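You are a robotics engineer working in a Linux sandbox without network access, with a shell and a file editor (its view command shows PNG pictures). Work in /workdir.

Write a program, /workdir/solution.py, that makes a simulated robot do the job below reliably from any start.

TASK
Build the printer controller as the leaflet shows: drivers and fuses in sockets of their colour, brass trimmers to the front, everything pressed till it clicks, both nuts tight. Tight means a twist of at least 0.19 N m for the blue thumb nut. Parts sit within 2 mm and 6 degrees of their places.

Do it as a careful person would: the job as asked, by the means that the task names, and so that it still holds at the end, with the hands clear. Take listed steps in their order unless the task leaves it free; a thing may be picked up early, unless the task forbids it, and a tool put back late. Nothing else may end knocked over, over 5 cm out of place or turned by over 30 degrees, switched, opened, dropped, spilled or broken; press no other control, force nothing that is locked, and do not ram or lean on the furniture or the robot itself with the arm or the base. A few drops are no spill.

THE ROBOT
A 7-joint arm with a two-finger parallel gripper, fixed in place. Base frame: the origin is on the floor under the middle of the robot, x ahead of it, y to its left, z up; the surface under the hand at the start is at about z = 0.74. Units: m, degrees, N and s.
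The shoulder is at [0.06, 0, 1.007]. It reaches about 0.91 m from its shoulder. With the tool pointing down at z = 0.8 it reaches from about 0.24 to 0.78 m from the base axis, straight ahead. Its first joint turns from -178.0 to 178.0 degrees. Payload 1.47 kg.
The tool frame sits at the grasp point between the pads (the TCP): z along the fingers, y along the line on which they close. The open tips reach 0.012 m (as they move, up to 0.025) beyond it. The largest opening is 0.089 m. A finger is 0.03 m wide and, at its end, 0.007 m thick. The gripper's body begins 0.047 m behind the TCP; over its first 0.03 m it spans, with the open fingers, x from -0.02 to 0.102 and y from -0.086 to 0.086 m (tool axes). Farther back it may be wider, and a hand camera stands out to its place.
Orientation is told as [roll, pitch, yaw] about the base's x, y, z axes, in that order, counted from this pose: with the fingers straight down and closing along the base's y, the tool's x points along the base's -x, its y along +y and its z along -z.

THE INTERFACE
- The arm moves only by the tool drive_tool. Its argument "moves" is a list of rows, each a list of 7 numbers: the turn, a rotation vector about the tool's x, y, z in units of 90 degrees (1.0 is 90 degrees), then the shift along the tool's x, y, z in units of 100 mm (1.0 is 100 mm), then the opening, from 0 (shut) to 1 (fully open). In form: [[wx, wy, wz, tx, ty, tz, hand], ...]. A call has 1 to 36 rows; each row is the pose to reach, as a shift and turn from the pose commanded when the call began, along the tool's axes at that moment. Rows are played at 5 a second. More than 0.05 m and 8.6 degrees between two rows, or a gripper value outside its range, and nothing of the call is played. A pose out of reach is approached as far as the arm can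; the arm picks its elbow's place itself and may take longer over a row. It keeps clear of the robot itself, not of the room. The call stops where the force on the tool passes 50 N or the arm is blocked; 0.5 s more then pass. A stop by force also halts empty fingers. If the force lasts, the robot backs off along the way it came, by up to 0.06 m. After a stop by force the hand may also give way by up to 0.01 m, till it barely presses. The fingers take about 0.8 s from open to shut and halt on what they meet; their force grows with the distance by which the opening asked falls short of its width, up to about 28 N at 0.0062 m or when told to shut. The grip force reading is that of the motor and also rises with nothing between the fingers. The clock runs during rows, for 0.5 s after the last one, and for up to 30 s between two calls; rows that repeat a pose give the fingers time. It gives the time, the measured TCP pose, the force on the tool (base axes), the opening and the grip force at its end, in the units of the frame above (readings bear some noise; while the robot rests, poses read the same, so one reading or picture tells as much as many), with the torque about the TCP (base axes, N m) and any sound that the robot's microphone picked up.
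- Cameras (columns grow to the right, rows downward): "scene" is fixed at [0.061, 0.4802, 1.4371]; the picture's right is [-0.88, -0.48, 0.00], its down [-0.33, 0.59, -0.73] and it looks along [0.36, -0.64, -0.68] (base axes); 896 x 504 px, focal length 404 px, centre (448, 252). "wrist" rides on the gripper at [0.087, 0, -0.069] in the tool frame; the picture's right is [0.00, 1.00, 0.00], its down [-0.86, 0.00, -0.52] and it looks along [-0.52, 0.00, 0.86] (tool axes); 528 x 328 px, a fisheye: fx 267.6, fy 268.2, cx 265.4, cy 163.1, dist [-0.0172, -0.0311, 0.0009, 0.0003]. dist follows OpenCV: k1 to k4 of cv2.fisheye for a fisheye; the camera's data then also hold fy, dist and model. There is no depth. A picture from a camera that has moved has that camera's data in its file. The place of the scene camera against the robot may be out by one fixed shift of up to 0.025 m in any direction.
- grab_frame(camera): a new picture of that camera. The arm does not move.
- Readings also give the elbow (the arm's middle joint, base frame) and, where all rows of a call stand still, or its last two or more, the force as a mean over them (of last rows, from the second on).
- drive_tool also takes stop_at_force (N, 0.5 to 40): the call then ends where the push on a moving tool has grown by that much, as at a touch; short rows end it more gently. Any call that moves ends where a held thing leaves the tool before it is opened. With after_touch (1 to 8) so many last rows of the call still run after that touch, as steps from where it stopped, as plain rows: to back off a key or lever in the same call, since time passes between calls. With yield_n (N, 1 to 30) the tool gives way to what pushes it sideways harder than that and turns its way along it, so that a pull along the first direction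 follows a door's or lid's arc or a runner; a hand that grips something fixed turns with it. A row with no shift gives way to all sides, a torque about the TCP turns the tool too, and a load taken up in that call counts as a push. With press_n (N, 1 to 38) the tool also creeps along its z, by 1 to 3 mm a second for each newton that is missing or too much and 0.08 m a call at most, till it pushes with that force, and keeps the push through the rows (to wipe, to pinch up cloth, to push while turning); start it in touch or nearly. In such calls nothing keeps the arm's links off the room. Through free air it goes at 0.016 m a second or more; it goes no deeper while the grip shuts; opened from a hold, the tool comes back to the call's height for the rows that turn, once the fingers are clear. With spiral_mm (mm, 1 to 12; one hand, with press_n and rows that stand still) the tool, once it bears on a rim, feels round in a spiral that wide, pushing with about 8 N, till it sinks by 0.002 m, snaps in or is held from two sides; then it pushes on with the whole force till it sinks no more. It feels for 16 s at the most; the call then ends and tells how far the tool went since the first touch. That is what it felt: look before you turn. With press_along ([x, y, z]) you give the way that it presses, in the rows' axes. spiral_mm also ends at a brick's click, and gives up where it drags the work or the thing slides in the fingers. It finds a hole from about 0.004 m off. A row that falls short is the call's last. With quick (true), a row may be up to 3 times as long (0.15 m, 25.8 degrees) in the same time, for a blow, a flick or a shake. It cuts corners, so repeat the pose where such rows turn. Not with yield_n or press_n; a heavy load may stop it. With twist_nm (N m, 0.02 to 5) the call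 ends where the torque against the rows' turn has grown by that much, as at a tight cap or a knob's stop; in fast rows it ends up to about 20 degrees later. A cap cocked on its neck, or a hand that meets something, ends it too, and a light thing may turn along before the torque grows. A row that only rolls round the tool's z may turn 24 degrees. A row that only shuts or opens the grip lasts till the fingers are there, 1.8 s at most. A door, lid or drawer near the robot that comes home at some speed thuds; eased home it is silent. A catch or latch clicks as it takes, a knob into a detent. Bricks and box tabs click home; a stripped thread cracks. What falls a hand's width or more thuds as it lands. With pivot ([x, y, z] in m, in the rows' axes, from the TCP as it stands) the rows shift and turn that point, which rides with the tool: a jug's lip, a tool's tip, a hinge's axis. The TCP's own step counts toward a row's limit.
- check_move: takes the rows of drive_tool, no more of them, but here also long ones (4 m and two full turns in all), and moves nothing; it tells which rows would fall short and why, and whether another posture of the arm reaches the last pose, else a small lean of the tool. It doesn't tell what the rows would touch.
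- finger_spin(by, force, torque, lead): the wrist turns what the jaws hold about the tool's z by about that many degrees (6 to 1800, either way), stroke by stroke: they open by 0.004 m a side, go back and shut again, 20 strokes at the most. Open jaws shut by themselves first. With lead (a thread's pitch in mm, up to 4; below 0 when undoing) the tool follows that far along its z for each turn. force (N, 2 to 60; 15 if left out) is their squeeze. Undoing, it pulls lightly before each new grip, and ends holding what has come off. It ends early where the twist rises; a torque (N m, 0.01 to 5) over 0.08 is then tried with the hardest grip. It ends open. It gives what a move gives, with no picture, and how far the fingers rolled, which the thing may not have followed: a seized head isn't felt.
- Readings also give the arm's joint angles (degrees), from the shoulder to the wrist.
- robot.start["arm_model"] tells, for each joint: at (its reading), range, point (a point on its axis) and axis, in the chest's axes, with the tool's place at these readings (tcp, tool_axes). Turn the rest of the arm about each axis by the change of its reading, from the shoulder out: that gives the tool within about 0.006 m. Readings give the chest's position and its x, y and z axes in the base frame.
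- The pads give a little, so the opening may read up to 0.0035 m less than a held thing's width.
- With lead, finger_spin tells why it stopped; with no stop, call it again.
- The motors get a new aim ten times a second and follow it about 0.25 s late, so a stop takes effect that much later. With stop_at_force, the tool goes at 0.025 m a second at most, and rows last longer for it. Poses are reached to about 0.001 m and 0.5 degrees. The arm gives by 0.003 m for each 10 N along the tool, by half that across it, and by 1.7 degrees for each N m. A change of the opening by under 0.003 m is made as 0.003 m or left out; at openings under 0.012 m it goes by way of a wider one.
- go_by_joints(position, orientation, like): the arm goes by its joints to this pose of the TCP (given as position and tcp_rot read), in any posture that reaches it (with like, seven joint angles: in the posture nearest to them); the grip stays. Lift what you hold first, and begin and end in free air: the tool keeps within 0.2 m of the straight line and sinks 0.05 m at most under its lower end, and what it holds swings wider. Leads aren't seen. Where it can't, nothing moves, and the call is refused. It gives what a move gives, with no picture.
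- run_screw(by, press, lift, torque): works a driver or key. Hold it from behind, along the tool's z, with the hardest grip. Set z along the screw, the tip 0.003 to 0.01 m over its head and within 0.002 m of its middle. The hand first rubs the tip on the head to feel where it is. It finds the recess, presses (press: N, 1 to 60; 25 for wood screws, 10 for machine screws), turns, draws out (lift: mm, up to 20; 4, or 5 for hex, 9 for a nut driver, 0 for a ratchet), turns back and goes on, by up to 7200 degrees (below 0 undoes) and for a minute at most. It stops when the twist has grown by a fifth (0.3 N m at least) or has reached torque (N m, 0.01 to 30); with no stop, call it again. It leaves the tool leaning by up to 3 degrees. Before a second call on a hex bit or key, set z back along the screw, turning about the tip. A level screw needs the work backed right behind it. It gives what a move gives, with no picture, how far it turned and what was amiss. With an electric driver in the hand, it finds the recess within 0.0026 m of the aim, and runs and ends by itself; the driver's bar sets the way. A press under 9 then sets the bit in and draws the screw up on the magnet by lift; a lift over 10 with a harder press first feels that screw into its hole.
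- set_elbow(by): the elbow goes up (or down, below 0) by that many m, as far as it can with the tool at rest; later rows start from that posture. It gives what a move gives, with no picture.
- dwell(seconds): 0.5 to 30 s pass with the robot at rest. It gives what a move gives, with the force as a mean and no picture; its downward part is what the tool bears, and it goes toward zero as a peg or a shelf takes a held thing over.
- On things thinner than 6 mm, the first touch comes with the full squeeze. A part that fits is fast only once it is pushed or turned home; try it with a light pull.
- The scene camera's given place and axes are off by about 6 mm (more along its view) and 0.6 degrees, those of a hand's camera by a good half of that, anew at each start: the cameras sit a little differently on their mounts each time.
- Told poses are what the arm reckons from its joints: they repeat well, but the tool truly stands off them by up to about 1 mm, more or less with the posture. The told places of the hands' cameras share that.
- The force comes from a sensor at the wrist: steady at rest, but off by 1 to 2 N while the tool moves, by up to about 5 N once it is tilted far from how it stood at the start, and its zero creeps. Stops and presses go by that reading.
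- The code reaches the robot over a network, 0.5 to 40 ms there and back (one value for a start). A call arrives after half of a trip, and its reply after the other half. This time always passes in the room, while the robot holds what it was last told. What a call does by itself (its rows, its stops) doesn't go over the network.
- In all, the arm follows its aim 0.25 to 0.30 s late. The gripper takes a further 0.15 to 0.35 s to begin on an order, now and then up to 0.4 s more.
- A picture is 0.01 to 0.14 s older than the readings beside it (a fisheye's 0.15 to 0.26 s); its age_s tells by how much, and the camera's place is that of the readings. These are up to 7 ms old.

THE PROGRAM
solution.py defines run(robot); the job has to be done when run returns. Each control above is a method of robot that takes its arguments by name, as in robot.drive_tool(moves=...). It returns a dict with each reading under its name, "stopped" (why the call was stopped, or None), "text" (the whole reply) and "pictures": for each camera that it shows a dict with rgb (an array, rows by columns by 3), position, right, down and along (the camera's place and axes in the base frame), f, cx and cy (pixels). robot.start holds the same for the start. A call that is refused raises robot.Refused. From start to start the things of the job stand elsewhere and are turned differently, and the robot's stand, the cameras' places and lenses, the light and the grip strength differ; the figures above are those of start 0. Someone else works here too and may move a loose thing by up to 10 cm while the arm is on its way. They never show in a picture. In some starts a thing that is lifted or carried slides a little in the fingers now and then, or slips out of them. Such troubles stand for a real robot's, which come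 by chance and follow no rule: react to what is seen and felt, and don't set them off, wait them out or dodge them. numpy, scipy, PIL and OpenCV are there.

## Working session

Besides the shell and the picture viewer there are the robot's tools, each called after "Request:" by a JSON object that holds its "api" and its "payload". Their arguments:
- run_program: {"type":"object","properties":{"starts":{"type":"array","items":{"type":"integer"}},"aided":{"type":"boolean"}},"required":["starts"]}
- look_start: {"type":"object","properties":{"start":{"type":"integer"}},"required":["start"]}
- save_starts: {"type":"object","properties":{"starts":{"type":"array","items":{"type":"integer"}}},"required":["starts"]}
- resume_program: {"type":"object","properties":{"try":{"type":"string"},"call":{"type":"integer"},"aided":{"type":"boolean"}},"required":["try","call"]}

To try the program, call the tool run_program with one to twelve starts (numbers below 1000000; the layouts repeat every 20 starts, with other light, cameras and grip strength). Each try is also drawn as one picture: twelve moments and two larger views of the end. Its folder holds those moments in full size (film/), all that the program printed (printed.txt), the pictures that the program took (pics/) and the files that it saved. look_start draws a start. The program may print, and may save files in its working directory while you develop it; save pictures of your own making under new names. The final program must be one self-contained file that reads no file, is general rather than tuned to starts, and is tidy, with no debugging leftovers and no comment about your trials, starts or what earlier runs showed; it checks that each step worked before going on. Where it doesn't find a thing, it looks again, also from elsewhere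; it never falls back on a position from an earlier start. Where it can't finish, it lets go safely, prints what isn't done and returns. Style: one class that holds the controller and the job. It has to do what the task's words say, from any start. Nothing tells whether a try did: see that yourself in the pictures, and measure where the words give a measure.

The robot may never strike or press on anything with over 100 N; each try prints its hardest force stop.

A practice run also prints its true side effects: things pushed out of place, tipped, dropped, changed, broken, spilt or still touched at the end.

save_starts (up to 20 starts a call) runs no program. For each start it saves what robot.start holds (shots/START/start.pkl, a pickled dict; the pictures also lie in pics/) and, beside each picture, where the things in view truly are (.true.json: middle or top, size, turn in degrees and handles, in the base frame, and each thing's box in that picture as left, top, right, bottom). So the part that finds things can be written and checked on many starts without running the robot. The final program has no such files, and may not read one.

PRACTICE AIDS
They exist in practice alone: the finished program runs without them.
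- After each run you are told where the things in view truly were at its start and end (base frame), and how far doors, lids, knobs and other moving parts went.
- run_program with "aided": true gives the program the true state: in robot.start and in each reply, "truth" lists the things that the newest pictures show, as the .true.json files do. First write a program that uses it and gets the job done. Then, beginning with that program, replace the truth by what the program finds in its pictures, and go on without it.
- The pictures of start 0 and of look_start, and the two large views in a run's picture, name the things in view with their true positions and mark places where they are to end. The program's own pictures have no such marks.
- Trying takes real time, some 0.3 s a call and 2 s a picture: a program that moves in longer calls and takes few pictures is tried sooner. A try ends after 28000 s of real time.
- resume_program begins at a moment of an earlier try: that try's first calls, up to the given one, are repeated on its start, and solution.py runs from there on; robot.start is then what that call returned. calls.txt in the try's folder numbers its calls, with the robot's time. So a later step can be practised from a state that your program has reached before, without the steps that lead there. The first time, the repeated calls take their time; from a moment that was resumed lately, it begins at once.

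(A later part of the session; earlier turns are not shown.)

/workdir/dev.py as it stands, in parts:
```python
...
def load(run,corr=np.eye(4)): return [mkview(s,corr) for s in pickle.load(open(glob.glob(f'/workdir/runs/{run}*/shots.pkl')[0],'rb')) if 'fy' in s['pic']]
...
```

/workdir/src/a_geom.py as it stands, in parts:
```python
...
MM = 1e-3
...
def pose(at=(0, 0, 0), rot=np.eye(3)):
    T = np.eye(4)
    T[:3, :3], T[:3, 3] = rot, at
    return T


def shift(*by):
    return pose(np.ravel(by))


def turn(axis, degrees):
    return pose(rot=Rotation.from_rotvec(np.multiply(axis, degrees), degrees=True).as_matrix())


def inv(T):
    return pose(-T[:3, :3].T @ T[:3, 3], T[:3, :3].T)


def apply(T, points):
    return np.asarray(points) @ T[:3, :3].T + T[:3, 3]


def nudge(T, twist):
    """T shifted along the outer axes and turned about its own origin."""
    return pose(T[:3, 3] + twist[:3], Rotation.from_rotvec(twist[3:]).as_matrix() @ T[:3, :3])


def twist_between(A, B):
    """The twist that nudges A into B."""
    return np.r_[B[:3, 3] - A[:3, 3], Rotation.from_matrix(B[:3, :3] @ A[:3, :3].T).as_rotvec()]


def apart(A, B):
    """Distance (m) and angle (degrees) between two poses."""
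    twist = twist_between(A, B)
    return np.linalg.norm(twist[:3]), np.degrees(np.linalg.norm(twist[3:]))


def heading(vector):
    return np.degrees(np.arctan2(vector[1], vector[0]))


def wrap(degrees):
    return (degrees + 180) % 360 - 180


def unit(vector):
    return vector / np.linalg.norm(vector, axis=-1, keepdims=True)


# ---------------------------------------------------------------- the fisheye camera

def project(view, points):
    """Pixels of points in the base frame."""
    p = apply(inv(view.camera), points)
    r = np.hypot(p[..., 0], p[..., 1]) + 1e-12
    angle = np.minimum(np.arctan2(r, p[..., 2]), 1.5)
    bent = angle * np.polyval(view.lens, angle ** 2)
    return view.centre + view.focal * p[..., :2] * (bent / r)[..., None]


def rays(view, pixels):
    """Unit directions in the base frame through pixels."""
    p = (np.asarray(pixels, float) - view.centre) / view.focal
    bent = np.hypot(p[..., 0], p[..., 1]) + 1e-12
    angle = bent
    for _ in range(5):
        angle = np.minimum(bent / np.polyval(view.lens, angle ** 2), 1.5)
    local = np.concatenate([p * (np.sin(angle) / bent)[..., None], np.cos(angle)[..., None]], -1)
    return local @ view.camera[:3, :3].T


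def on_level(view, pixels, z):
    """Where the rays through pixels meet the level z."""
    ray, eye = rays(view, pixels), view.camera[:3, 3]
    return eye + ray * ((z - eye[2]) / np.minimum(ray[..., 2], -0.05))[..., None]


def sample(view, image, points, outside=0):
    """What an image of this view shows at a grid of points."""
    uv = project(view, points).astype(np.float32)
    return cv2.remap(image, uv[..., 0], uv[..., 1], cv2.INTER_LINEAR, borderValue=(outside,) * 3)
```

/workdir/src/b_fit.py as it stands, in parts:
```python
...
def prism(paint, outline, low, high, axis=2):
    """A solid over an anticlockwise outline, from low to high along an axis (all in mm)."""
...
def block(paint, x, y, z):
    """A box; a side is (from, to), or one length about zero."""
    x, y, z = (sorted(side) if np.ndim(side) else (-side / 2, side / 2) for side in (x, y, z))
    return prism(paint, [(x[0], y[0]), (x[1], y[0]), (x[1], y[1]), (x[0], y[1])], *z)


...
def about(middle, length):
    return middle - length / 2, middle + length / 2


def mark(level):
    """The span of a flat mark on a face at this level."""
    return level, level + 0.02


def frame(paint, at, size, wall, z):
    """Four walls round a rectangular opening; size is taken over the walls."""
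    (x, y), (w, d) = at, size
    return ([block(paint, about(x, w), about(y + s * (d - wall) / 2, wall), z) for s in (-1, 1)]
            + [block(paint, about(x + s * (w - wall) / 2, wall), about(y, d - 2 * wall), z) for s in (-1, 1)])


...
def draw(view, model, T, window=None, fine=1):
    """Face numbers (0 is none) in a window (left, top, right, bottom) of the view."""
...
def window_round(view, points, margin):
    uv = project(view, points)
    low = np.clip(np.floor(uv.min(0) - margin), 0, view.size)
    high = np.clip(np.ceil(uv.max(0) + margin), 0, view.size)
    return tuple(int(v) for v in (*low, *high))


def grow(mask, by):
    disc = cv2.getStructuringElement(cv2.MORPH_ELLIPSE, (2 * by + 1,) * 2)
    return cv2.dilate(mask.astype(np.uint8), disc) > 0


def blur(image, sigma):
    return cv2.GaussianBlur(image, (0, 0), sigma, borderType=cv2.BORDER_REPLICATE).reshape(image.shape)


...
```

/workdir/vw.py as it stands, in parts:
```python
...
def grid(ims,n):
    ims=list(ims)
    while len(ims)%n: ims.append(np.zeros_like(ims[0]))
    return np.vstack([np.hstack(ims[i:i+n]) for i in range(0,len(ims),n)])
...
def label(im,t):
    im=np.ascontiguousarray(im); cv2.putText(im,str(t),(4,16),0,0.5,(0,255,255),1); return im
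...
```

View /workdir/v/a.png

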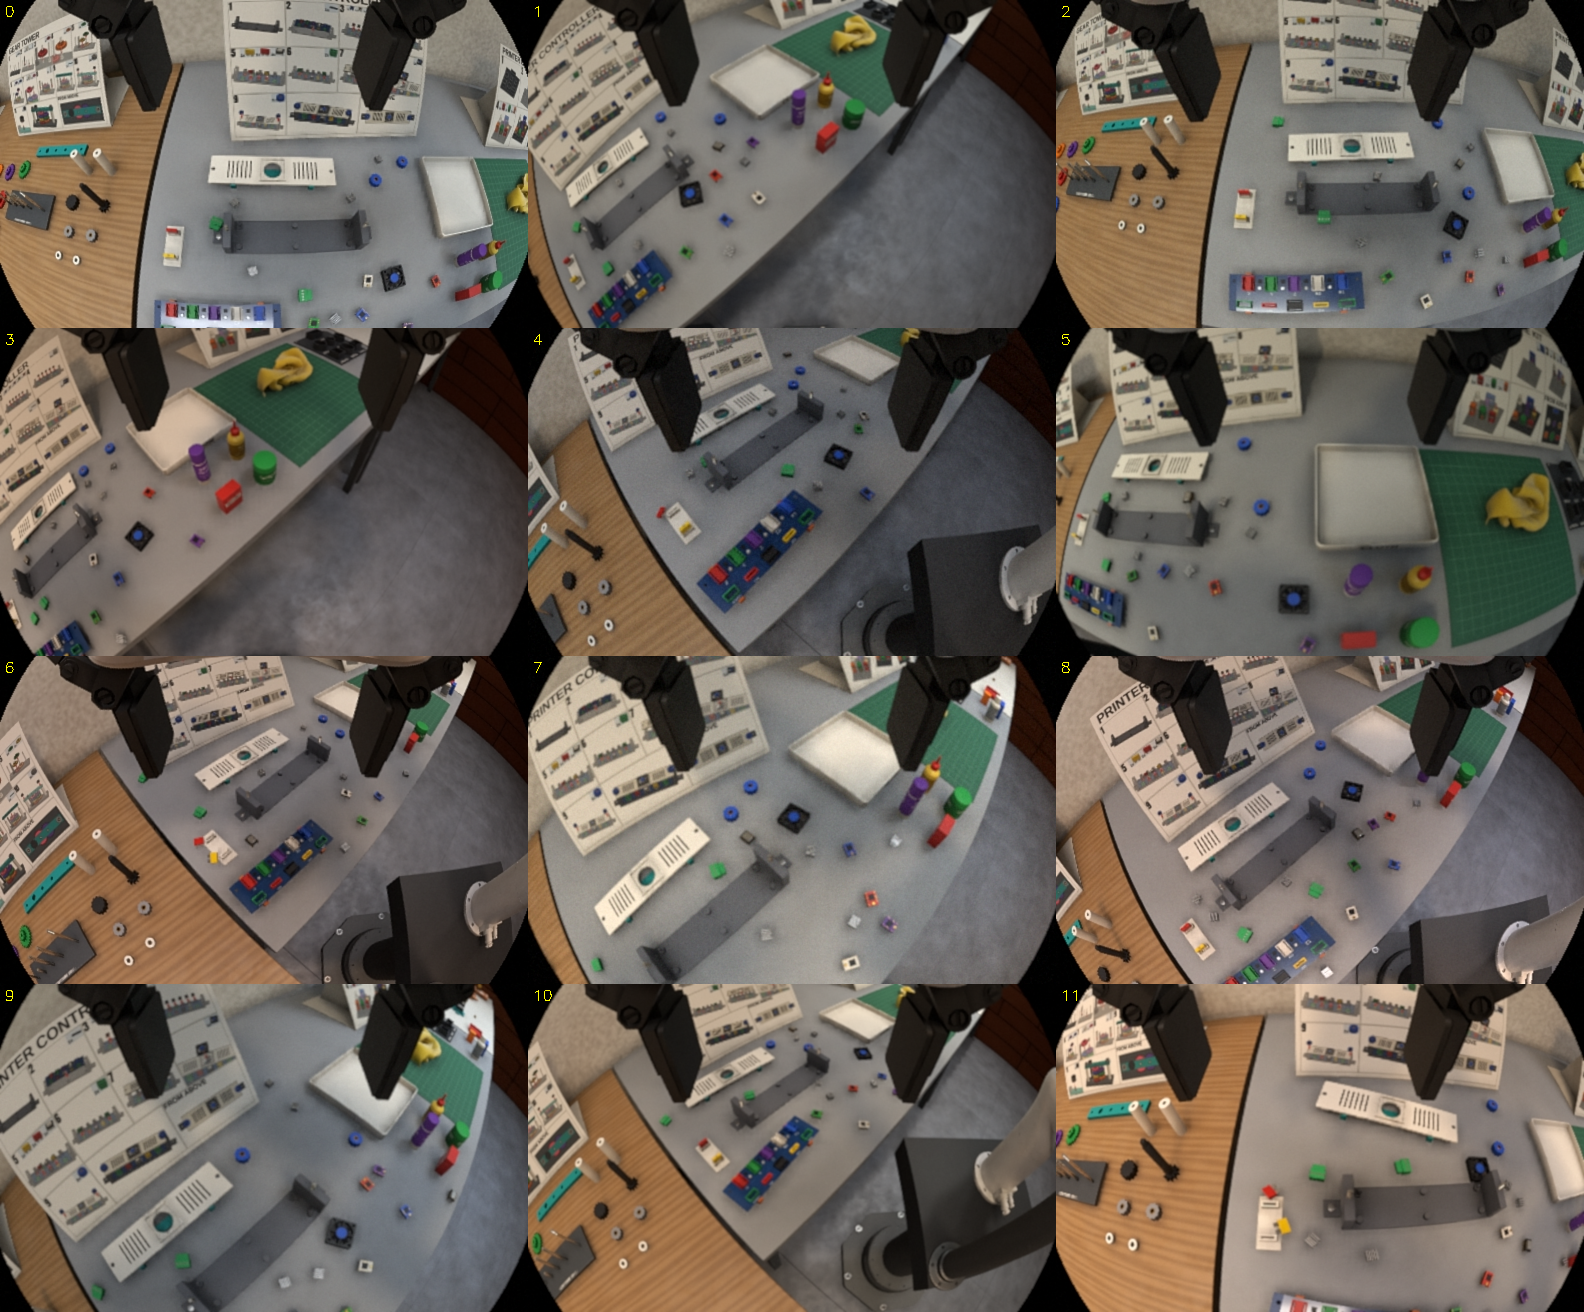

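```bash
cd /workdir && mkdir -p old && mv t[1-8].py cal0.pkl cal1.pkl cal2.pkl cal5.pkl old/ && python3 - <<'E'
import pickle,numpy as np
Ds,C,Ts=pickle.load(open('cal3.pkl','rb'))
for d in Ds: print(d)
st=pickle.load(open('shots/0/start.pkl','rb'))
print({k:(v if k!='rgb' else v.shape) for k,v in st['pictures']['wrist'].items()})
print(st['text'])
E
tail -30 runs/008_start0/calls.txt | cut -c1-160; ls runs/008_start0
```

```text
{'t': 1.6, 'hx': 91.42, 'hy': 17.92, 'hd': 4.32, 'px': 34.17, 'row': 6.39, 'sw': 5.11, 'by': 14.5, 'sl': 22.85, 'sf': 7.27, 'sh': 9.87, 'slw': 2.44, 'sll': 20.53, 'cw': 5.57, 'cy': 19.04, 'ch': 2.88, 'ky': 8.09, 'kd': 5.18, 'kh': 5.98, 'fy': -17.83, 'fx': 37.55, 'fl': 21.25, 'fw': 7.13, 'fh': 6.76, 'fsl': 18.82, 'fsw': 2.78, 'tx': 74.45, 'tl': 22.47, 'tw': 11.43, 'twall': 1.22, 'th': 9.43}
{'wi': 102.64, 'wo': 114.87, 'W': 57.12, 'ft': 4.16, 'H': 42.96, 'te': 136.62, 'tw': 23.77, 'tt': 3.88, 'sx': 127.37, 'sd': 8.7, 'sh': 5.81, 'ux': 108.81, 'ud': 4.55, 'uh': 58.2, 'px': 92.19, 'py': 18.01, 'pd': 5.55, 'bh': 9.58, 'ph': 15.97, 'bd': 9.49}
{'L': 230.09, 'W': 58.34, 't': 3.8, 'vd': 31.56, 'ro': 47.24, 'rw': 2.37, 'rh': 6.22, 'hx': 108.39, 'hd': 7.15, 's0': 38.91, 'sp': 8.07, 'sw': 1.81, 'sl': 36.18}
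{'position': array([0.3044, 0.0299, 1.1755]), 'right': array([9.e-04, 1.e+00, 2.e-04]), 'down': array([ 0.8559, -0.0009,  0.5173]), 'along': array([ 5.173e-01, -3.000e-04, -8.559e-01]), 'f': 267.6, 'cx': 265.4, 'cy': 163.1, 'fy': 268.2, 'dist': array([-0.0172, -0.0311,  0.0009,  0.0003]), 'model': 'fisheye', 'age_s': 0.189, 'rgb': (328, 528, 3)}
clock: 0.0
position: [0.3901, 0.0297, 1.1058]
tcp_rot: [0.0, 0.0, 0.0]
ft_force: [0.0, 0.0, 0.0]
torque: [0.0, 0.0, 0.0]
finger_gap: 0.0888
grasp_force: 0.1
joint angles: [75.0, -46.4, -42.8, 118.2, -29.8, 98.3, -142.2]
elbow: [0.0471, -0.1889, 1.2369]
chest position: [0.0001, 0.0, 1.0072]
chest axes: [[1.0, 0.0004, 0.0], [-0.0004, 1.0, 0.0], [0.0, 0.0, 1.0]]
193 253.0 s drive_tool
194 254.3 s dwell
195 254.3 s grab_frame
196 256.0 s drive_tool
197 257.9 s drive_tool
198 259.9 s drive_tool
199 261.8 s drive_tool
200 264.0 s drive_tool
201 264.9 s drive_tool
202 266.2 s dwell
203 266.2 s grab_frame
204 267.5 s drive_tool
205 267.5 s check_move
206 267.5 s check_move
207 267.5 s check_move
208 267.5 s check_move
209 267.5 s check_move
210 267.5 s check_move
211 267.6 s check_move
212 267.6 s check_move
213 267.6 s check_move
214 267.6 s check_move
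215 267.6 s check_move
216 267.6 s check_move
217 267.6 s check_move
218 267.6 s check_move
219 267.6 s check_move
220 267.6 s check_move
221 267.6 s check_move
222 267.6 s check_move
calls.txt
film
film.png
pics
printed.txt
shots.pkl
solution.py
```

```bash
cd /workdir && python3 - <<'E'
from dev import *
vs=load('008')
print([v.name for v in vs])
ims=[]
for v in vs:
    im=cv2.resize(v.rgb[90:300,150:380,::-1],None,fx=2.3,fy=2.3,interpolation=cv2.INTER_CUBIC)
    ims.append(label(np.clip(im*300,0,255).astype(np.uint8)[::-1,::-1],v.name))
cv2.imwrite('v/a.png',grid(ims,3))
E
```

```text
['grip', 'over', 'pressed', 'driver', 'grip', 'over', 'sink']
```

View /workdir/v/a.png

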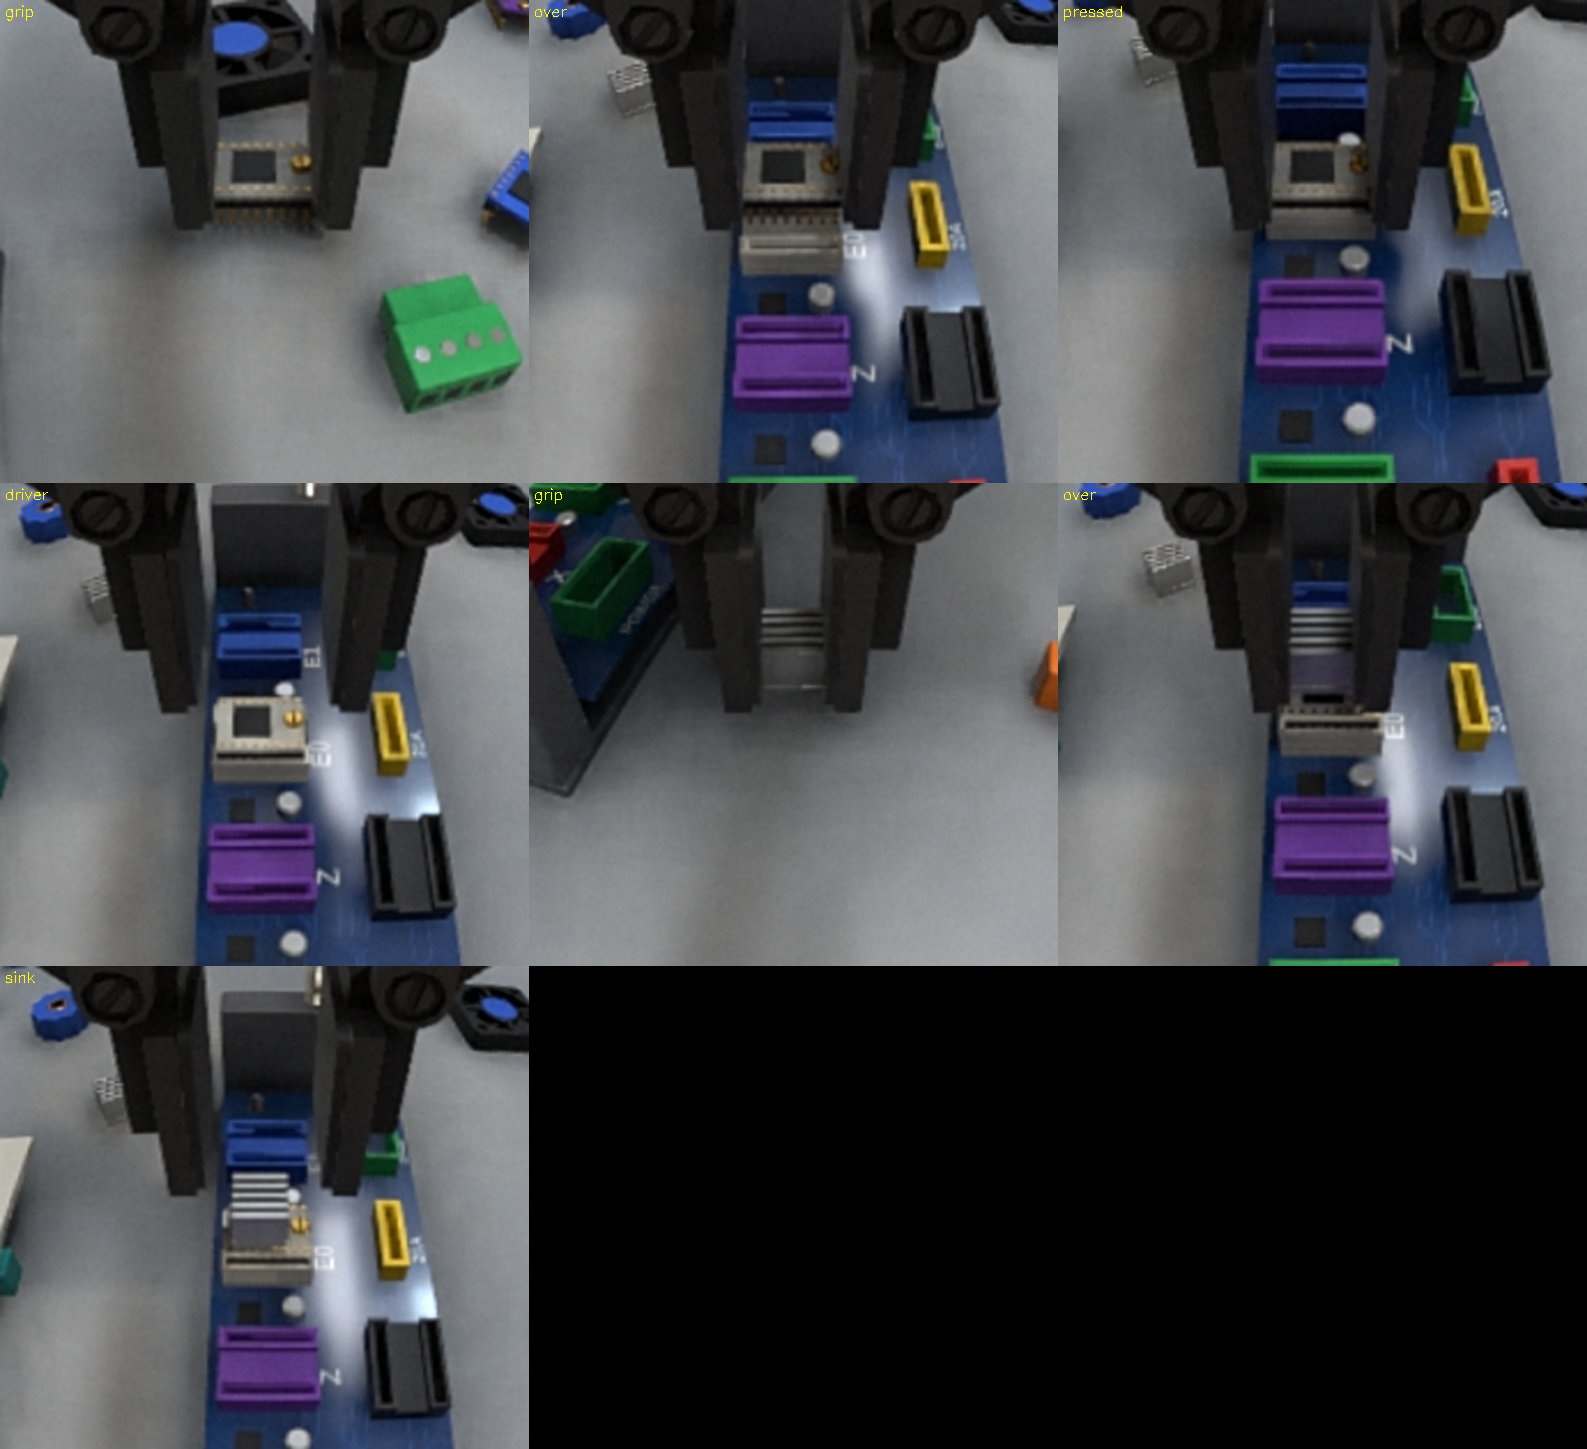

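```bash
cd /workdir && python3 - <<'E'
import re
s=open('src/a_geom.py').read()
s=s.replace('''    angle = np.minimum(np.arctan2(r, p[..., 2]), 1.5)
    bent = angle * np.polyval(view.lens, angle ** 2)
''','''    angle = np.minimum(np.arctan2(r, p[..., 2]), 1.5)
    bent = np.tan(angle) if view.lens is None else angle * np.polyval(view.lens, angle ** 2)
''')
s=s.replace('''    angle = bent
    for _ in range(5):
''','''    angle = np.arctan(bent)
    for _ in range(0 if view.lens is None else 6):
''')
s=s.replace("# ---------------------------------------------------------------- the fisheye camera","# ---------------------------------------------------------------- views (a fisheye, or with no lens a pinhole)")
s+='''

def pixel_grid(size):
    return np.dstack(np.meshgrid(np.arange(size[0]), np.arange(size[1])))


def plan_view(view, middle, half, step):
    """The view as a camera in its place, looking straight down, would show a square round middle."""
    eye, n = view.camera[:3, 3], int(2 * half / step)
    plan = Record(camera=shift(eye) @ DOWN, focal=(eye[2] - middle[2]) / step, lens=None, size=(n, n), step=step,
                  centre=(n - 1) / 2 + (eye - middle)[:2] * (1, -1) / step)
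    points = on_level(plan, pixel_grid(plan.size), middle[2])
    coarser = step * view.focal[0] / np.linalg.norm(eye - middle)
    plan.rgb = sample(view, blur(view.rgb, 0.4 * coarser), points)
    plan.hidden = sample(view, view.hidden.astype(np.float32), points, outside=1) > 0
    plan.softness = np.hypot(view.softness / coarser, 0.4)
    return plan
'''
s=s.replace('''def inv(T):''','''DOWN = turn(X, 180)


def inv(T):''')
open('src/a_geom.py','w').write(s)
E
cat > src/c_parts.py <<'E'


# ---------------------------------------------------------------- the kit (mm; x right, y back, z up from the foot)

SIDES = (-1, 1)
DRIVER_COLOURS = ("red", "green", "purple", "white", "blue")
DRIVER_X = (-68.2, -34.1, 0, 34.1, 68.2)
BACK_ROW, FRONT_ROW = 14.5, -17.8
FUSE_X = {"red": -37.5, "yellow": 37.5}
HEADER_X = (-74.5, 74.5)
STUD_X = (-108.6, 108.6)


def base_solids():
    solids = [block("slate", 205.2, 57.2, (0, 4.1))]
    for s in SIDES:
        solids += [block("slate", (s * 102.6, s * 114.8), 57.2, (0, 43)),
                   block("slate", (s * 114.8, s * 136.6), 24, (0, 4)),
                   rod("steel", (s * 127.4, 0), 8.7, (4, 5.8)),
                   rod("steel", (s * 108.6, 0), 4.8, (43, 58)),
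                   rod("slate", (s * 92, 18), 4.5, (10, 16))]
    return solids + [rod("slate", (x, s * 18), 9.5, (4.1, 10)) for x in (-92, 0, 92) for s in SIDES]


def socket_solids(paint, x, y, crosswise=False):
    def bar(paint, offset, width, length, z):
        if crosswise:
            return block(paint, about(x, length), about(y + offset, width), z)
        return block(paint, about(x + offset, width), about(y, length), z)

    return ([bar(paint, 0, 7.6, 22.85, (1.6, 7.3))] + [bar(paint, s * 6.35, 5.1, 22.85, (1.6, 9.9)) for s in SIDES]
            + [bar("dark " + paint, s * 6.35, 2.4, 20.5, mark(9.9)) for s in SIDES])


def board_solids():
    solids = [block("navy", 200, 58, (0, 1.6))] + [rod("black", (s * 91.6, 18), 4.4, mark(1.6)) for s in SIDES]
    for paint, x in zip(DRIVER_COLOURS, DRIVER_X):
        solids += socket_solids(paint, x, BACK_ROW)
    for x in (-51.2, -17.1, 17.1, 51.2):
        solids += [block("black", about(x, 5.6), about(19, 5.6), (1.6, 2.9)), rod("steel", (x, 8.1), 5.2, (1.6, 6))]
    for paint, x in FUSE_X.items():
        solids += [block(paint, about(x, 21.3), about(FRONT_ROW, 7.1), (1.6, 8.7)),
                   block("dark " + paint, about(x, 18.4), about(FRONT_ROW, 2.8), mark(8.7))]
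    for x in HEADER_X:
        solids += frame("pine", (x, FRONT_ROW), (22.5, 11.4), 1.3, (1.6, 9.6))
    return solids + socket_solids("black", 0, FRONT_ROW, crosswise=True)


def cover_solids():
    solids = [block("white", 230, 58.2, (0, 3.9)), rod("teal", (0, 0), 31.8, mark(3.9))]
    solids += frame("white", (0, 0), (47.2, 47.2), 2.4, (3.9, 7.5))
    for s in SIDES:
        solids.append(rod("steel", (s * 108.5, 0), 7.2, mark(3.9)))
        solids += [block("black", about(s * (39 + 8 * i), 1.8), 36.2, mark(3.9)) for i in range(6)]
    return solids


def module_solids(paint):
    solids = [block(paint, 15.2, 20.3, (8.6, 10.1))]
    for s in SIDES:
        solids.append(block("black", about(s * 6.35, 2.5), 20.3, (6, 8.6)))
        for y in (np.arange(8) - 3.5) * 2.54:
            solids += [block("brass", about(s * 6.35, 0.7), about(y, 0.7), (0, 6)),
                       block("brass", about(s * 6.35, 1), about(y, 1), mark(10.1))]
    return solids


def driver_solids(paint):
    return module_solids(paint) + [block("black", 9, about(2, 9), (10.1, 11.1)),
                                   rod("brass", (0, -7.8), 4.3, (10.1, 11.7))]


def radio_solids():
    return module_solids("black") + [block("steel", 9.8, 13.7, (10.1, 12.8))]


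def sink_solids():
    return [block("metal", 13, 13, (0, 2.4))] + [block("metal", about(i * 2.975, 1.1), 13, (2.4, 11.6))
                                                 for i in range(-2, 3)]


def fuse_solids(paint):
    return [block(paint, 18.8, 5, (7, 19))] + [block("steel", about(s * 4.6, 5.2), 0.8, (0, 7)) for s in SIDES]


def terminal_solids():
    solids = [block("green", 21, 11, (8, 21)), block("green", 18, 7, (0, 8))]
    for x in (np.arange(4) - 1.5) * 5.05:
        solids += [rod("steel", (15, x), 3.1, (-5.52, -5.5), axis=1), block("black", about(x, 3), 3.8, mark(21))]
    return solids


def fan_solids():
    corners = [(18, -20), (20, -18), (20, 18), (18, 20), (-18, 20), (-20, 18), (-20, -18), (-18, -20)]
    return ([prism("black", corners, 0, 10), rod("dark black", (0, 0), 36, mark(10)),
             rod("blue", (0, 0), 16.4, mark(10.03))]
            + [rod("slate", (x * 15.6, y * 15.6), 4.4, mark(10)) for x in SIDES for y in SIDES])


def nut_solids():
    return [rod("blue", (0, 0), 24.5, (0, 12)), rod("brass", (0, 0), 9.4, mark(12)),
            rod("black", (0, 0), 6.3, mark(12.03))]
E
cat > src/d_arm.py <<'E'


# ---------------------------------------------------------------- the hand

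SHOULDER = np.array([0.06, 0, 0])
FULL_GAP = 89 * MM
TRAVEL = 0.15


def hand_pose(at, side, tilt=0):
    """The fingers pointing down at a place, the camera toward the heading side, then swung up by tilt."""
    return shift(at) @ turn(Z, side) @ DOWN @ turn(Y, tilt)


def tip_reach(gap):
    """How far the fingertips stand out beyond the TCP."""
    return np.interp(gap / MM, (0, 13, 22, 40, 58, 67, 89), (24.8, 25.3, 25.3, 24.2, 21.7, 19.5, 12.6)) * MM


def opening_for(gap):
    return float(np.interp(gap / MM, (0, 12.9, 22.1, 36, 70.9, 88.8), (0, 0.15, 0.25, 0.4, 0.8, 1)))


def hand_boxes(gap):
    """Boxes (low and high corner, tool frame) round the fingers, their linkage, the body and the camera."""
    g, tip = gap / 2 / MM, tip_reach(gap) / MM
    finger = [((-15, g, tip - 19), (15, g + 7.5, tip)), ((-15, g, tip - 36), (15, g + 14, tip - 17)),
              ((-18, g, -47), (18, g + 36, tip - 35))]
    boxes = [np.sort(np.array(box) * (1, s, 1), axis=0) for box in finger for s in SIDES]
    return np.array(boxes + [((-20, -55, -77), (20, 55, -47)), ((-45, -50, -150), (45, 50, -77)),
                             ((20, -20, -100), (103, 20, -47))]) * MM


def corners_of(low, high):
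    return np.array(list(itertools.product(*zip(low, high))))


def bearing(point):
    return heading(point - SHOULDER)


def to_stance(T, roll_near=0):
    """A pose as bearing, reach, height, roll of the wrist and lean: blending these keeps off the wrist's stop."""
    at, across = T[:3, 3], np.cross(-Z, T[:3, 2])
    lean = across / (np.linalg.norm(across) + 1e-12) * np.degrees(np.arctan2(np.linalg.norm(across), -T[2, 2]))
    roll = heading((turn(-lean, 1) @ T)[:3, 0]) - bearing(at)
    lean = apply(turn(Z, -bearing(at)), lean)
    return np.r_[bearing(at), np.hypot(*(at - SHOULDER)[:2]), at[2], roll_near + wrap(roll - roll_near), lean[:2]]


def from_stance(stance):
    angle, reach, height, roll, *lean = stance
    return shift(SHOULDER) @ turn(Z, angle) @ shift(reach, 0, height) @ turn((*lean, 0), 1) @ hand_pose((0, 0, 0), roll)


def subdivide(poses, metres, degrees):
    """The poses after the first, with enough between them that no step is longer than given."""
    steps = []
    for A, B in zip(poses, poses[1:]):
        length, angle = apart(A, B)
        n = int(max(length / metres, angle / degrees)) + 1
        steps += [nudge(A, twist_between(A, B) * k / n) for k in range(1, n + 1)]
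    return steps


class Trouble(Exception):
    """A step that did not work out."""
E
cat > src/f_class.py <<'E'


class ControllerBuilder:
    """The arm's controller and the job."""

    def __init__(self, robot):
        self.robot = robot
        self.note(robot.start)
        self.aim, self.opening = self.tool, 1.0
        picture = robot.start["pictures"]["wrist"]
        axes = Rotation.from_matrix(np.c_[picture["right"], picture["down"], picture["along"]])
        self.mount = inv(self.tool) @ pose(picture["position"], axes.as_matrix())
        self.table = 0.74

    # ------------------------------------------------------------ moving

    def note(self, reply):
        axes = Rotation.from_euler("xyz", reply["tcp_rot"], degrees=True).as_matrix() @ np.diag([-1, 1, -1])
        self.tool, self.gap = pose(reply["position"], axes), reply["finger_gap"]
        self.joints, self.force = reply["joint angles"], np.array(reply["ft_force"])
        return reply

    def rows(self, poses):
        steps = (inv(self.aim) @ T for T in poses)
        return [[*map(float, Rotation.from_matrix(S[:3, :3]).as_rotvec(degrees=True) / 90),
                 *map(float, S[:3, 3] * 10), self.opening] for S in steps]

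    def play(self, poses, **options):
        """One call along the poses; tells whether it ran to its end."""
        reply = self.note(self.robot.drive_tool(moves=self.rows(poses), **options))
        distance, angle = apart(self.tool, poses[-1])
        arrived = not reply["stopped"] and distance < 6 * MM and angle < 3
        self.aim = poses[-1] if arrived and "press_n" not in options else self.tool
        return arrived

    def move(self, *goals, step=0.045):
        poses = subdivide([self.aim, *goals], step, 7.5)
        for first in range(0, len(poses), 22):
            if not self.play(poses[first:first + 22]):
                raise Trouble("the arm stopped short")

    def route(self, goal, height):
        """The way to a pose: up to a height over the table, round the robot, and down."""
        start, end = to_stance(self.aim, -self.joints[6]), to_stance(goal)
        for stance in (start, end):
            stance[2] = max(stance[2], self.table + height)
        n = 2 + int(np.max(np.abs(end - start) / (7, 0.042, 0.042, 28, 28, 28)))
        return [from_stance(stance) for stance in np.linspace(start, end, n)] + [goal]

    def in_reach(self, *poses):
        return "every row is in reach" in self.robot.check_move(moves=self.rows(poses))["text"]

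    def travel(self, goal, height=TRAVEL):
        self.move(*self.route(goal, height))

    def set_gap(self, gap):
        self.opening = opening_for(gap)
        self.play([self.aim] * 3)

    # ------------------------------------------------------------ looking

    def look(self):
        self.note(self.robot.dwell(seconds=0.8))
        picture = self.robot.grab_frame(camera="wrist")["pictures"]["wrist"]
        view = Record(tool=self.tool, gap=self.gap, camera=self.tool @ self.mount, softness=0.85,
                      rgb=picture["rgb"].astype(np.float32) / 255, size=picture["rgb"].shape[1::-1],
                      focal=np.array([picture["f"], picture["fy"]]), centre=np.array([picture["cx"], picture["cy"]]),
                      lens=np.r_[picture["dist"][::-1], 1])
        view.hidden = hidden_by_hand(view)
        return view

    def sight_pose(self, point, distance, side, tilt):
        """The pose from which the camera sees a point a little above the picture's middle, clear of the fingers."""
        T = hand_pose((0, 0, 0), side, tilt)
        return shift(point - apply(T @ self.mount, unit(np.array([0, -0.1, 1])) * distance)) @ T
E
cat >> src/d_arm.py <<'E'


def hidden_by_hand(view):
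    """The pixels that show the fingers or the lens's dark corners."""
    mask = np.uint8(np.linalg.norm(pixel_grid(view.size) - view.centre, axis=2) > view.focal[0] * 0.97)
    for box in hand_boxes(view.gap)[:6]:
        outline = cv2.convexHull(np.round(project(view, apply(view.tool, corners_of(*box)))).astype(np.int32))
        cv2.fillConvexPoly(mask, outline, 1)
    return grow(mask, 9)
E
cat > src/z_dev.py <<'E'


import pickle, time
np.set_printoptions(precision=1, suppress=True, linewidth=200)
SHOTS = []
_look = ControllerBuilder.look
def _logged_look(self):
    v = _look(self)
    import sys
    d = dict(vars(v)); d['rgb'] = np.uint8(np.round(v.rgb * 255)); d.pop('hidden'); d['joints'] = self.joints
    f = sys._getframe(1); d['name'] = f.f_code.co_name + '<' + f.f_back.f_code.co_name
    v.number = len(SHOTS); SHOTS.append(d)
    return v
ControllerBuilder.look = _logged_look
def dump():
    pickle.dump(SHOTS, open('views.pkl', 'wb'))
def show(T):
    return np.round(np.r_[T[:3, 3] * 1000, Rotation.from_matrix(T[:3, :3]).as_euler('xyz', degrees=True)], 1).tolist()
E
cat > mk.sh <<'E'
#!/bin/bash
# mk.sh [extra files]: solution.py = src/[a-y]_*.py + extras
cd /workdir; cat src/[a-y]_*.py "$@" > solution.py; python3 -m py_compile solution.py
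E
chmod +x mk.sh
cat > x1.py <<'E'
def run(robot):
    b=ControllerBuilder(robot)
    try:
        a0=bearing(b.tool[:3,3]); print('start',to_stance(b.tool,-b.joints[6]),b.joints)
        for da in (0,40,-40):
            a=a0+da
            p=SHOULDER+apply(turn(Z,a),[0.40,0,b.table])
            T=b.sight_pose(p,0.45,a,25)
            r=b.route(T,TRAVEL); t=time.time()
            ok=b.in_reach(*r); print(len(r),ok,round(time.time()-t,2))
            b.travel(T); b.look(); print(to_stance(b.tool,-b.joints[6]),b.joints)
    finally: dump()
E
./mk.sh src/z_dev.py x1.py
```

```text
(no output)
```

Request:
{"api": "run_program", "payload": {"starts": [0,13]}}

```text
start 0: the program ran to its end; ended at 17 s after 13 calls; force stops 0; side effects: none; picture: runs/009_start0/film.png
truly, at the start (base frame, m): controller cover middle [0.545, 0.011, 0.756], turned -92.0 degrees; controller board middle [0.279, 0.102, 0.757], turned -88.0 degrees; red stepper driver middle [0.311, -0.287, 0.746], turned -70.0 degrees; green stepper driver middle [0.274, -0.049, 0.746], turned -100.0 degrees; purple stepper driver middle [0.239, -0.215, 0.746], turned 168.0 degrees; white stepper driver middle [0.336, -0.143, 0.746], turned -100.0 degrees; blue stepper driver middle [0.279, -0.13, 0.746], turned -49.0 degrees; small heat sink middle [0.49, -0.131, 0.746], turned 117.0 degrees; small heat sink middle [0.574, -0.206, 0.746], turned 21.0 degrees; small heat sink middle [0.484, 0.078, 0.746], turned -46.0 degrees; small heat sink middle [0.279, -0.083, 0.746], turned 38.0 degrees; small heat sink middle [0.365, 0.045, 0.746], turned -71.0 degrees; radio module middle [0.221, -0.07, 0.747], turned -20.0 degrees; red fuse middle [0.425, 0.18, 0.755],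 turned -90.0 degrees; yellow fuse middle [0.381, 0.18, 0.755], turned -90.0 degrees; green terminal block middle [0.444, 0.108, 0.747], turned 69.0 degrees
truly, at the end (base frame, m): controller cover middle [0.545, 0.011, 0.756], turned -92.0 degrees; controller board middle [0.279, 0.102, 0.757], turned -88.0 degrees; red stepper driver middle [0.311, -0.287, 0.746], turned -70.0 degrees; green stepper driver middle [0.274, -0.049, 0.746], turned -100.0 degrees; purple stepper driver middle [0.239, -0.215, 0.746], turned 168.0 degrees; white stepper driver middle [0.336, -0.143, 0.746], turned -100.0 degrees; blue stepper driver middle [0.279, -0.13, 0.746], turned -49.0 degrees; small heat sink middle [0.49, -0.131, 0.746], turned 117.0 degrees; small heat sink middle [0.574, -0.206, 0.746], turned 21.0 degrees; small heat sink middle [0.484, 0.078, 0.746], turned -46.0 degrees; small heat sink middle [0.279, -0.083, 0.746], turned 38.0 degrees; small heat sink middle [0.365, 0.045, 0.746], turned -71.0 degrees; radio module middle [0.221, -0.07, 0.747], turned -20.0 degrees; red fuse middle [0.425, 0.18, 0.755], turned -90.0 degrees; yellow fuse middle [0.381, 0.18, 0.755], turned -90.0 degrees; green terminal block middle [0.444, 0.108, 0.747], turned 69.0 degrees
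start [  5.1   0.3   1.1 174.9   0.    0. ] [75.0, -46.4, -42.8, 118.2, -29.8, 98.3, -142.2]
9 True 0.1
[  5.1   0.4   1.1   0.   -0.1 -25.2] [22.9, -45.9, -12.5, 142.3, -14.2, 58.3, 11.7]
8 True 0.07
[ 45.1   0.4   1.1  -0.   -0.  -25.1] [47.1, -44.6, -1.5, 142.6, -1.6, 56.9, 1.4]
14 True 0.09
[-34.9   0.4   1.1   0.2   0.1 -25. ] [-1.3, -49.3, -22.9, 141.1, -26.2, 62.5, 21.7]

start 13: the program ran to its end; ended at 16 s after 12 calls; force stops 0; side effects: none; picture: runs/009_start13/film.png
truly, at the start (base frame, m): controller cover middle [0.557, 0.046, 0.756], turned -94.0 degrees; controller board middle [0.325, 0.064, 0.757], turned -88.0 degrees; red stepper driver middle [0.326, -0.09, 0.746], turned -123.0 degrees; green stepper driver middle [0.31, -0.135, 0.746], turned 65.0 degrees; purple stepper driver middle [0.316, -0.322, 0.746], turned -97.0 degrees; white stepper driver middle [0.251, -0.044, 0.746], turned -93.0 degrees; blue stepper driver middle [0.269, -0.141, 0.746], turned -88.0 degrees; small heat sink middle [0.235, -0.262, 0.746], turned -14.0 degrees; small heat sink middle [0.303, -0.231, 0.746], turned 85.0 degrees; small heat sink middle [0.504, -0.273, 0.746], turned 90.0 degrees; small heat sink middle [0.25, -0.2, 0.746], turned -81.0 degrees; small heat sink middle [0.268, -0.081, 0.746], turned 48.0 degrees; radio module middle [0.594, -0.204, 0.747], turned -19.0 degrees; red fuse middle [0.535, 0.197, 0.743], turned 127.0 degrees; yellow fuse middle [0.244, 0.16, 0.743], turned 37.0 degrees; green terminal block middle [0.248, 0.062, 0.745], turned -107.0 degrees
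truly, at the end (base frame, m): controller cover middle [0.557, 0.046, 0.756], turned -94.0 degrees; controller board middle [0.325, 0.064, 0.757], turned -88.0 degrees; red stepper driver middle [0.326, -0.09, 0.746], turned -123.0 degrees; green stepper driver middle [0.31, -0.135, 0.746], turned 65.0 degrees; purple stepper driver middle [0.316, -0.322, 0.746], turned -97.0 degrees; white stepper driver middle [0.251, -0.044, 0.746], turned -93.0 degrees; blue stepper driver middle [0.269, -0.141, 0.746], turned -88.0 degrees; small heat sink middle [0.235, -0.262, 0.746], turned -14.0 degrees; small heat sink middle [0.303, -0.231, 0.746], turned 85.0 degrees; small heat sink middle [0.504, -0.273, 0.746], turned 90.0 degrees; small heat sink middle [0.25, -0.2, 0.746], turned -81.0 degrees; small heat sink middle [0.268, -0.081, 0.746], turned 48.0 degrees; radio module middle [0.594, -0.204, 0.747], turned -19.0 degrees; red fuse middle [0.535, 0.197, 0.743], turned 127.0 degrees; yellow fuse middle [0.244, 0.16, 0.743], turned 37.0 degrees; green terminal block middle [0.248, 0.062, 0.745], turned -107.0 degrees
start [ -67.     0.4    1.  -113.     0.     0. ] [-67.6, -21.6, 0.5, 128.2, 0.2, 73.4, 112.8]
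7 True 0.27
[-67.    0.4   1.1  -0.   -0.1 -25. ] [-85.0, -46.1, 12.8, 142.4, 14.2, 58.6, -11.8]
8 True 0.09
[-27.    0.4   1.1   0.    0.1 -25.1] [-78.0, -56.6, 31.8, 140.1, 39.7, 70.5, -33.3]
14 True 0.1
[-107.1    0.4    1.1    0.1    0.   -24.9] [-127.2, -46.4, 14.2, 142.2, 15.9, 59.1, -13.4]
```

```bash
cd /workdir && cp dev.py dev0.py && sed -i 's/from dev import/from dev0 import/' dims.py && cat > dev.py <<'E'
import os; os.environ["OPENBLAS_NUM_THREADS"]="1"
import pickle,sys,time,json,glob
for _f in sorted(glob.glob('/workdir/src/[a-y]_*.py')): exec(compile(open(_f).read(),_f,'exec'))
np.set_printoptions(precision=2,suppress=True,linewidth=190)
from vw import grid,label
def asview(d):
    v=Record(**d); v.rgb=v.rgb.astype(np.float32)/255; v.hidden=hidden_by_hand(v); return v
def rundir(run,start=None): return sorted(glob.glob(f'/workdir/runs/{run}_start{"*" if start is None else start}'))[0]
def load(run,start=None): return [asview(d) for d in pickle.load(open(rundir(run,start)+'/views.pkl','rb'))]
def picview(p,tool,gap,corr=np.eye(4),name=''):
    told=pose(p['position'],Rotation.from_matrix(np.c_[p['right'],p['down'],p['along']]).as_matrix())
    return asview(dict(camera=told@corr,focal=np.array([p['f'],p['fy']]),centre=np.array([p['cx'],p['cy']]),lens=np.r_[p['dist'][::-1],1],size=(528,328),rgb=p['rgb'],softness=0.85,tool=tool,gap=gap,name=name))
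def oldload(run):
    C=pickle.load(open('/workdir/cal3.pkl','rb'))[1]
    return [picview(s['pic'],pose(s['p'],s['R']),s['gap'],C,s['name']) for s in pickle.load(open(rundir(run)+'/shots.pkl','rb')) if 'fy' in s['pic']]
def startview(s):
    st=pickle.load(open(f'/workdir/shots/{s}/start.pkl','rb'))
    return picview(st['pictures']['wrist'],pose(st['position'],Rotation.from_euler('xyz',st['tcp_rot'],degrees=True).as_matrix()@np.diag([-1,1,-1])),st['finger_gap'])
def truth(s): return json.load(open(f'/workdir/shots/{s%20}/pics/000_scene.true.json'))['things']
def u8(rgb,g=1): return np.ascontiguousarray(np.clip(rgb[...,::-1]*255*g,0,255).astype(np.uint8))
def overlay(v,items,window=None,k=4,raw=False,margin=8):
    if window is None: window=window_round(v,apply(items[0][1],items[0][0].points),margin)
    l,t,r,b=window
    im=cv2.resize(v.rgb[t:b,l:r,::-1],None,fx=k,fy=k,interpolation=cv2.INTER_CUBIC)
    im=np.clip(im*235/max(np.percentile(im,99.5),0.25),0,255).astype(np.uint8)
    if not raw:
      for m,T in items:
        f=m.shade[draw(v,m,T,window,k)]
        e=(f!=np.roll(f,1,0))|(f!=np.roll(f,1,1)); im[e]=(0.4*im[e]+0.6*np.array([0,255,255])).astype(np.uint8)
    return np.ascontiguousarray(im[::-1,::-1] if v.lens is not None else im)
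def pad(im,w,h):
    s=min(1,w/im.shape[1],h/im.shape[0]); im=cv2.resize(im,None,fx=s,fy=s,interpolation=cv2.INTER_AREA) if s<1 else im
    o=np.zeros((h,w,3),np.uint8); o[:im.shape[0],:im.shape[1]]=im[:h,:w]; return o
def show(T): return np.round(np.r_[T[:3,3]*1000,Rotation.from_matrix(T[:3,:3]).as_euler('xyz',degrees=True)],1).tolist()
def P(x,y,z,yaw): return shift(x*MM,y*MM,z*MM)@turn(Z,yaw)
E
python3 - <<'E'
from dev import *
vs=oldload('004'); print([v.name for v in vs])
ims=[]
for v in vs[::2][:12]:
    im=u8(v.rgb); e=v.hidden^grow(v.hidden,1); im[e]=(0,255,255); ims.append(label(im[::-1,::-1],v.name))
cv2.imwrite('v/a.png',grid(ims,3))
E
```

```text
['red', 'red', 'white', 'white', 'white', 'hs', 'hs', 'hs', 'radio', 'radio', 'tb', 'tb', 'tb', 'tb2', 'tb2', 'tb2', 'fuse', 'fuse', 'fuse', 'fan', 'fan', 'fan', 'nut', 'nut', 'nut', 'board', 'board', 'board', 'cover', 'cover', 'cover', 'base', 'base', 'base']
```

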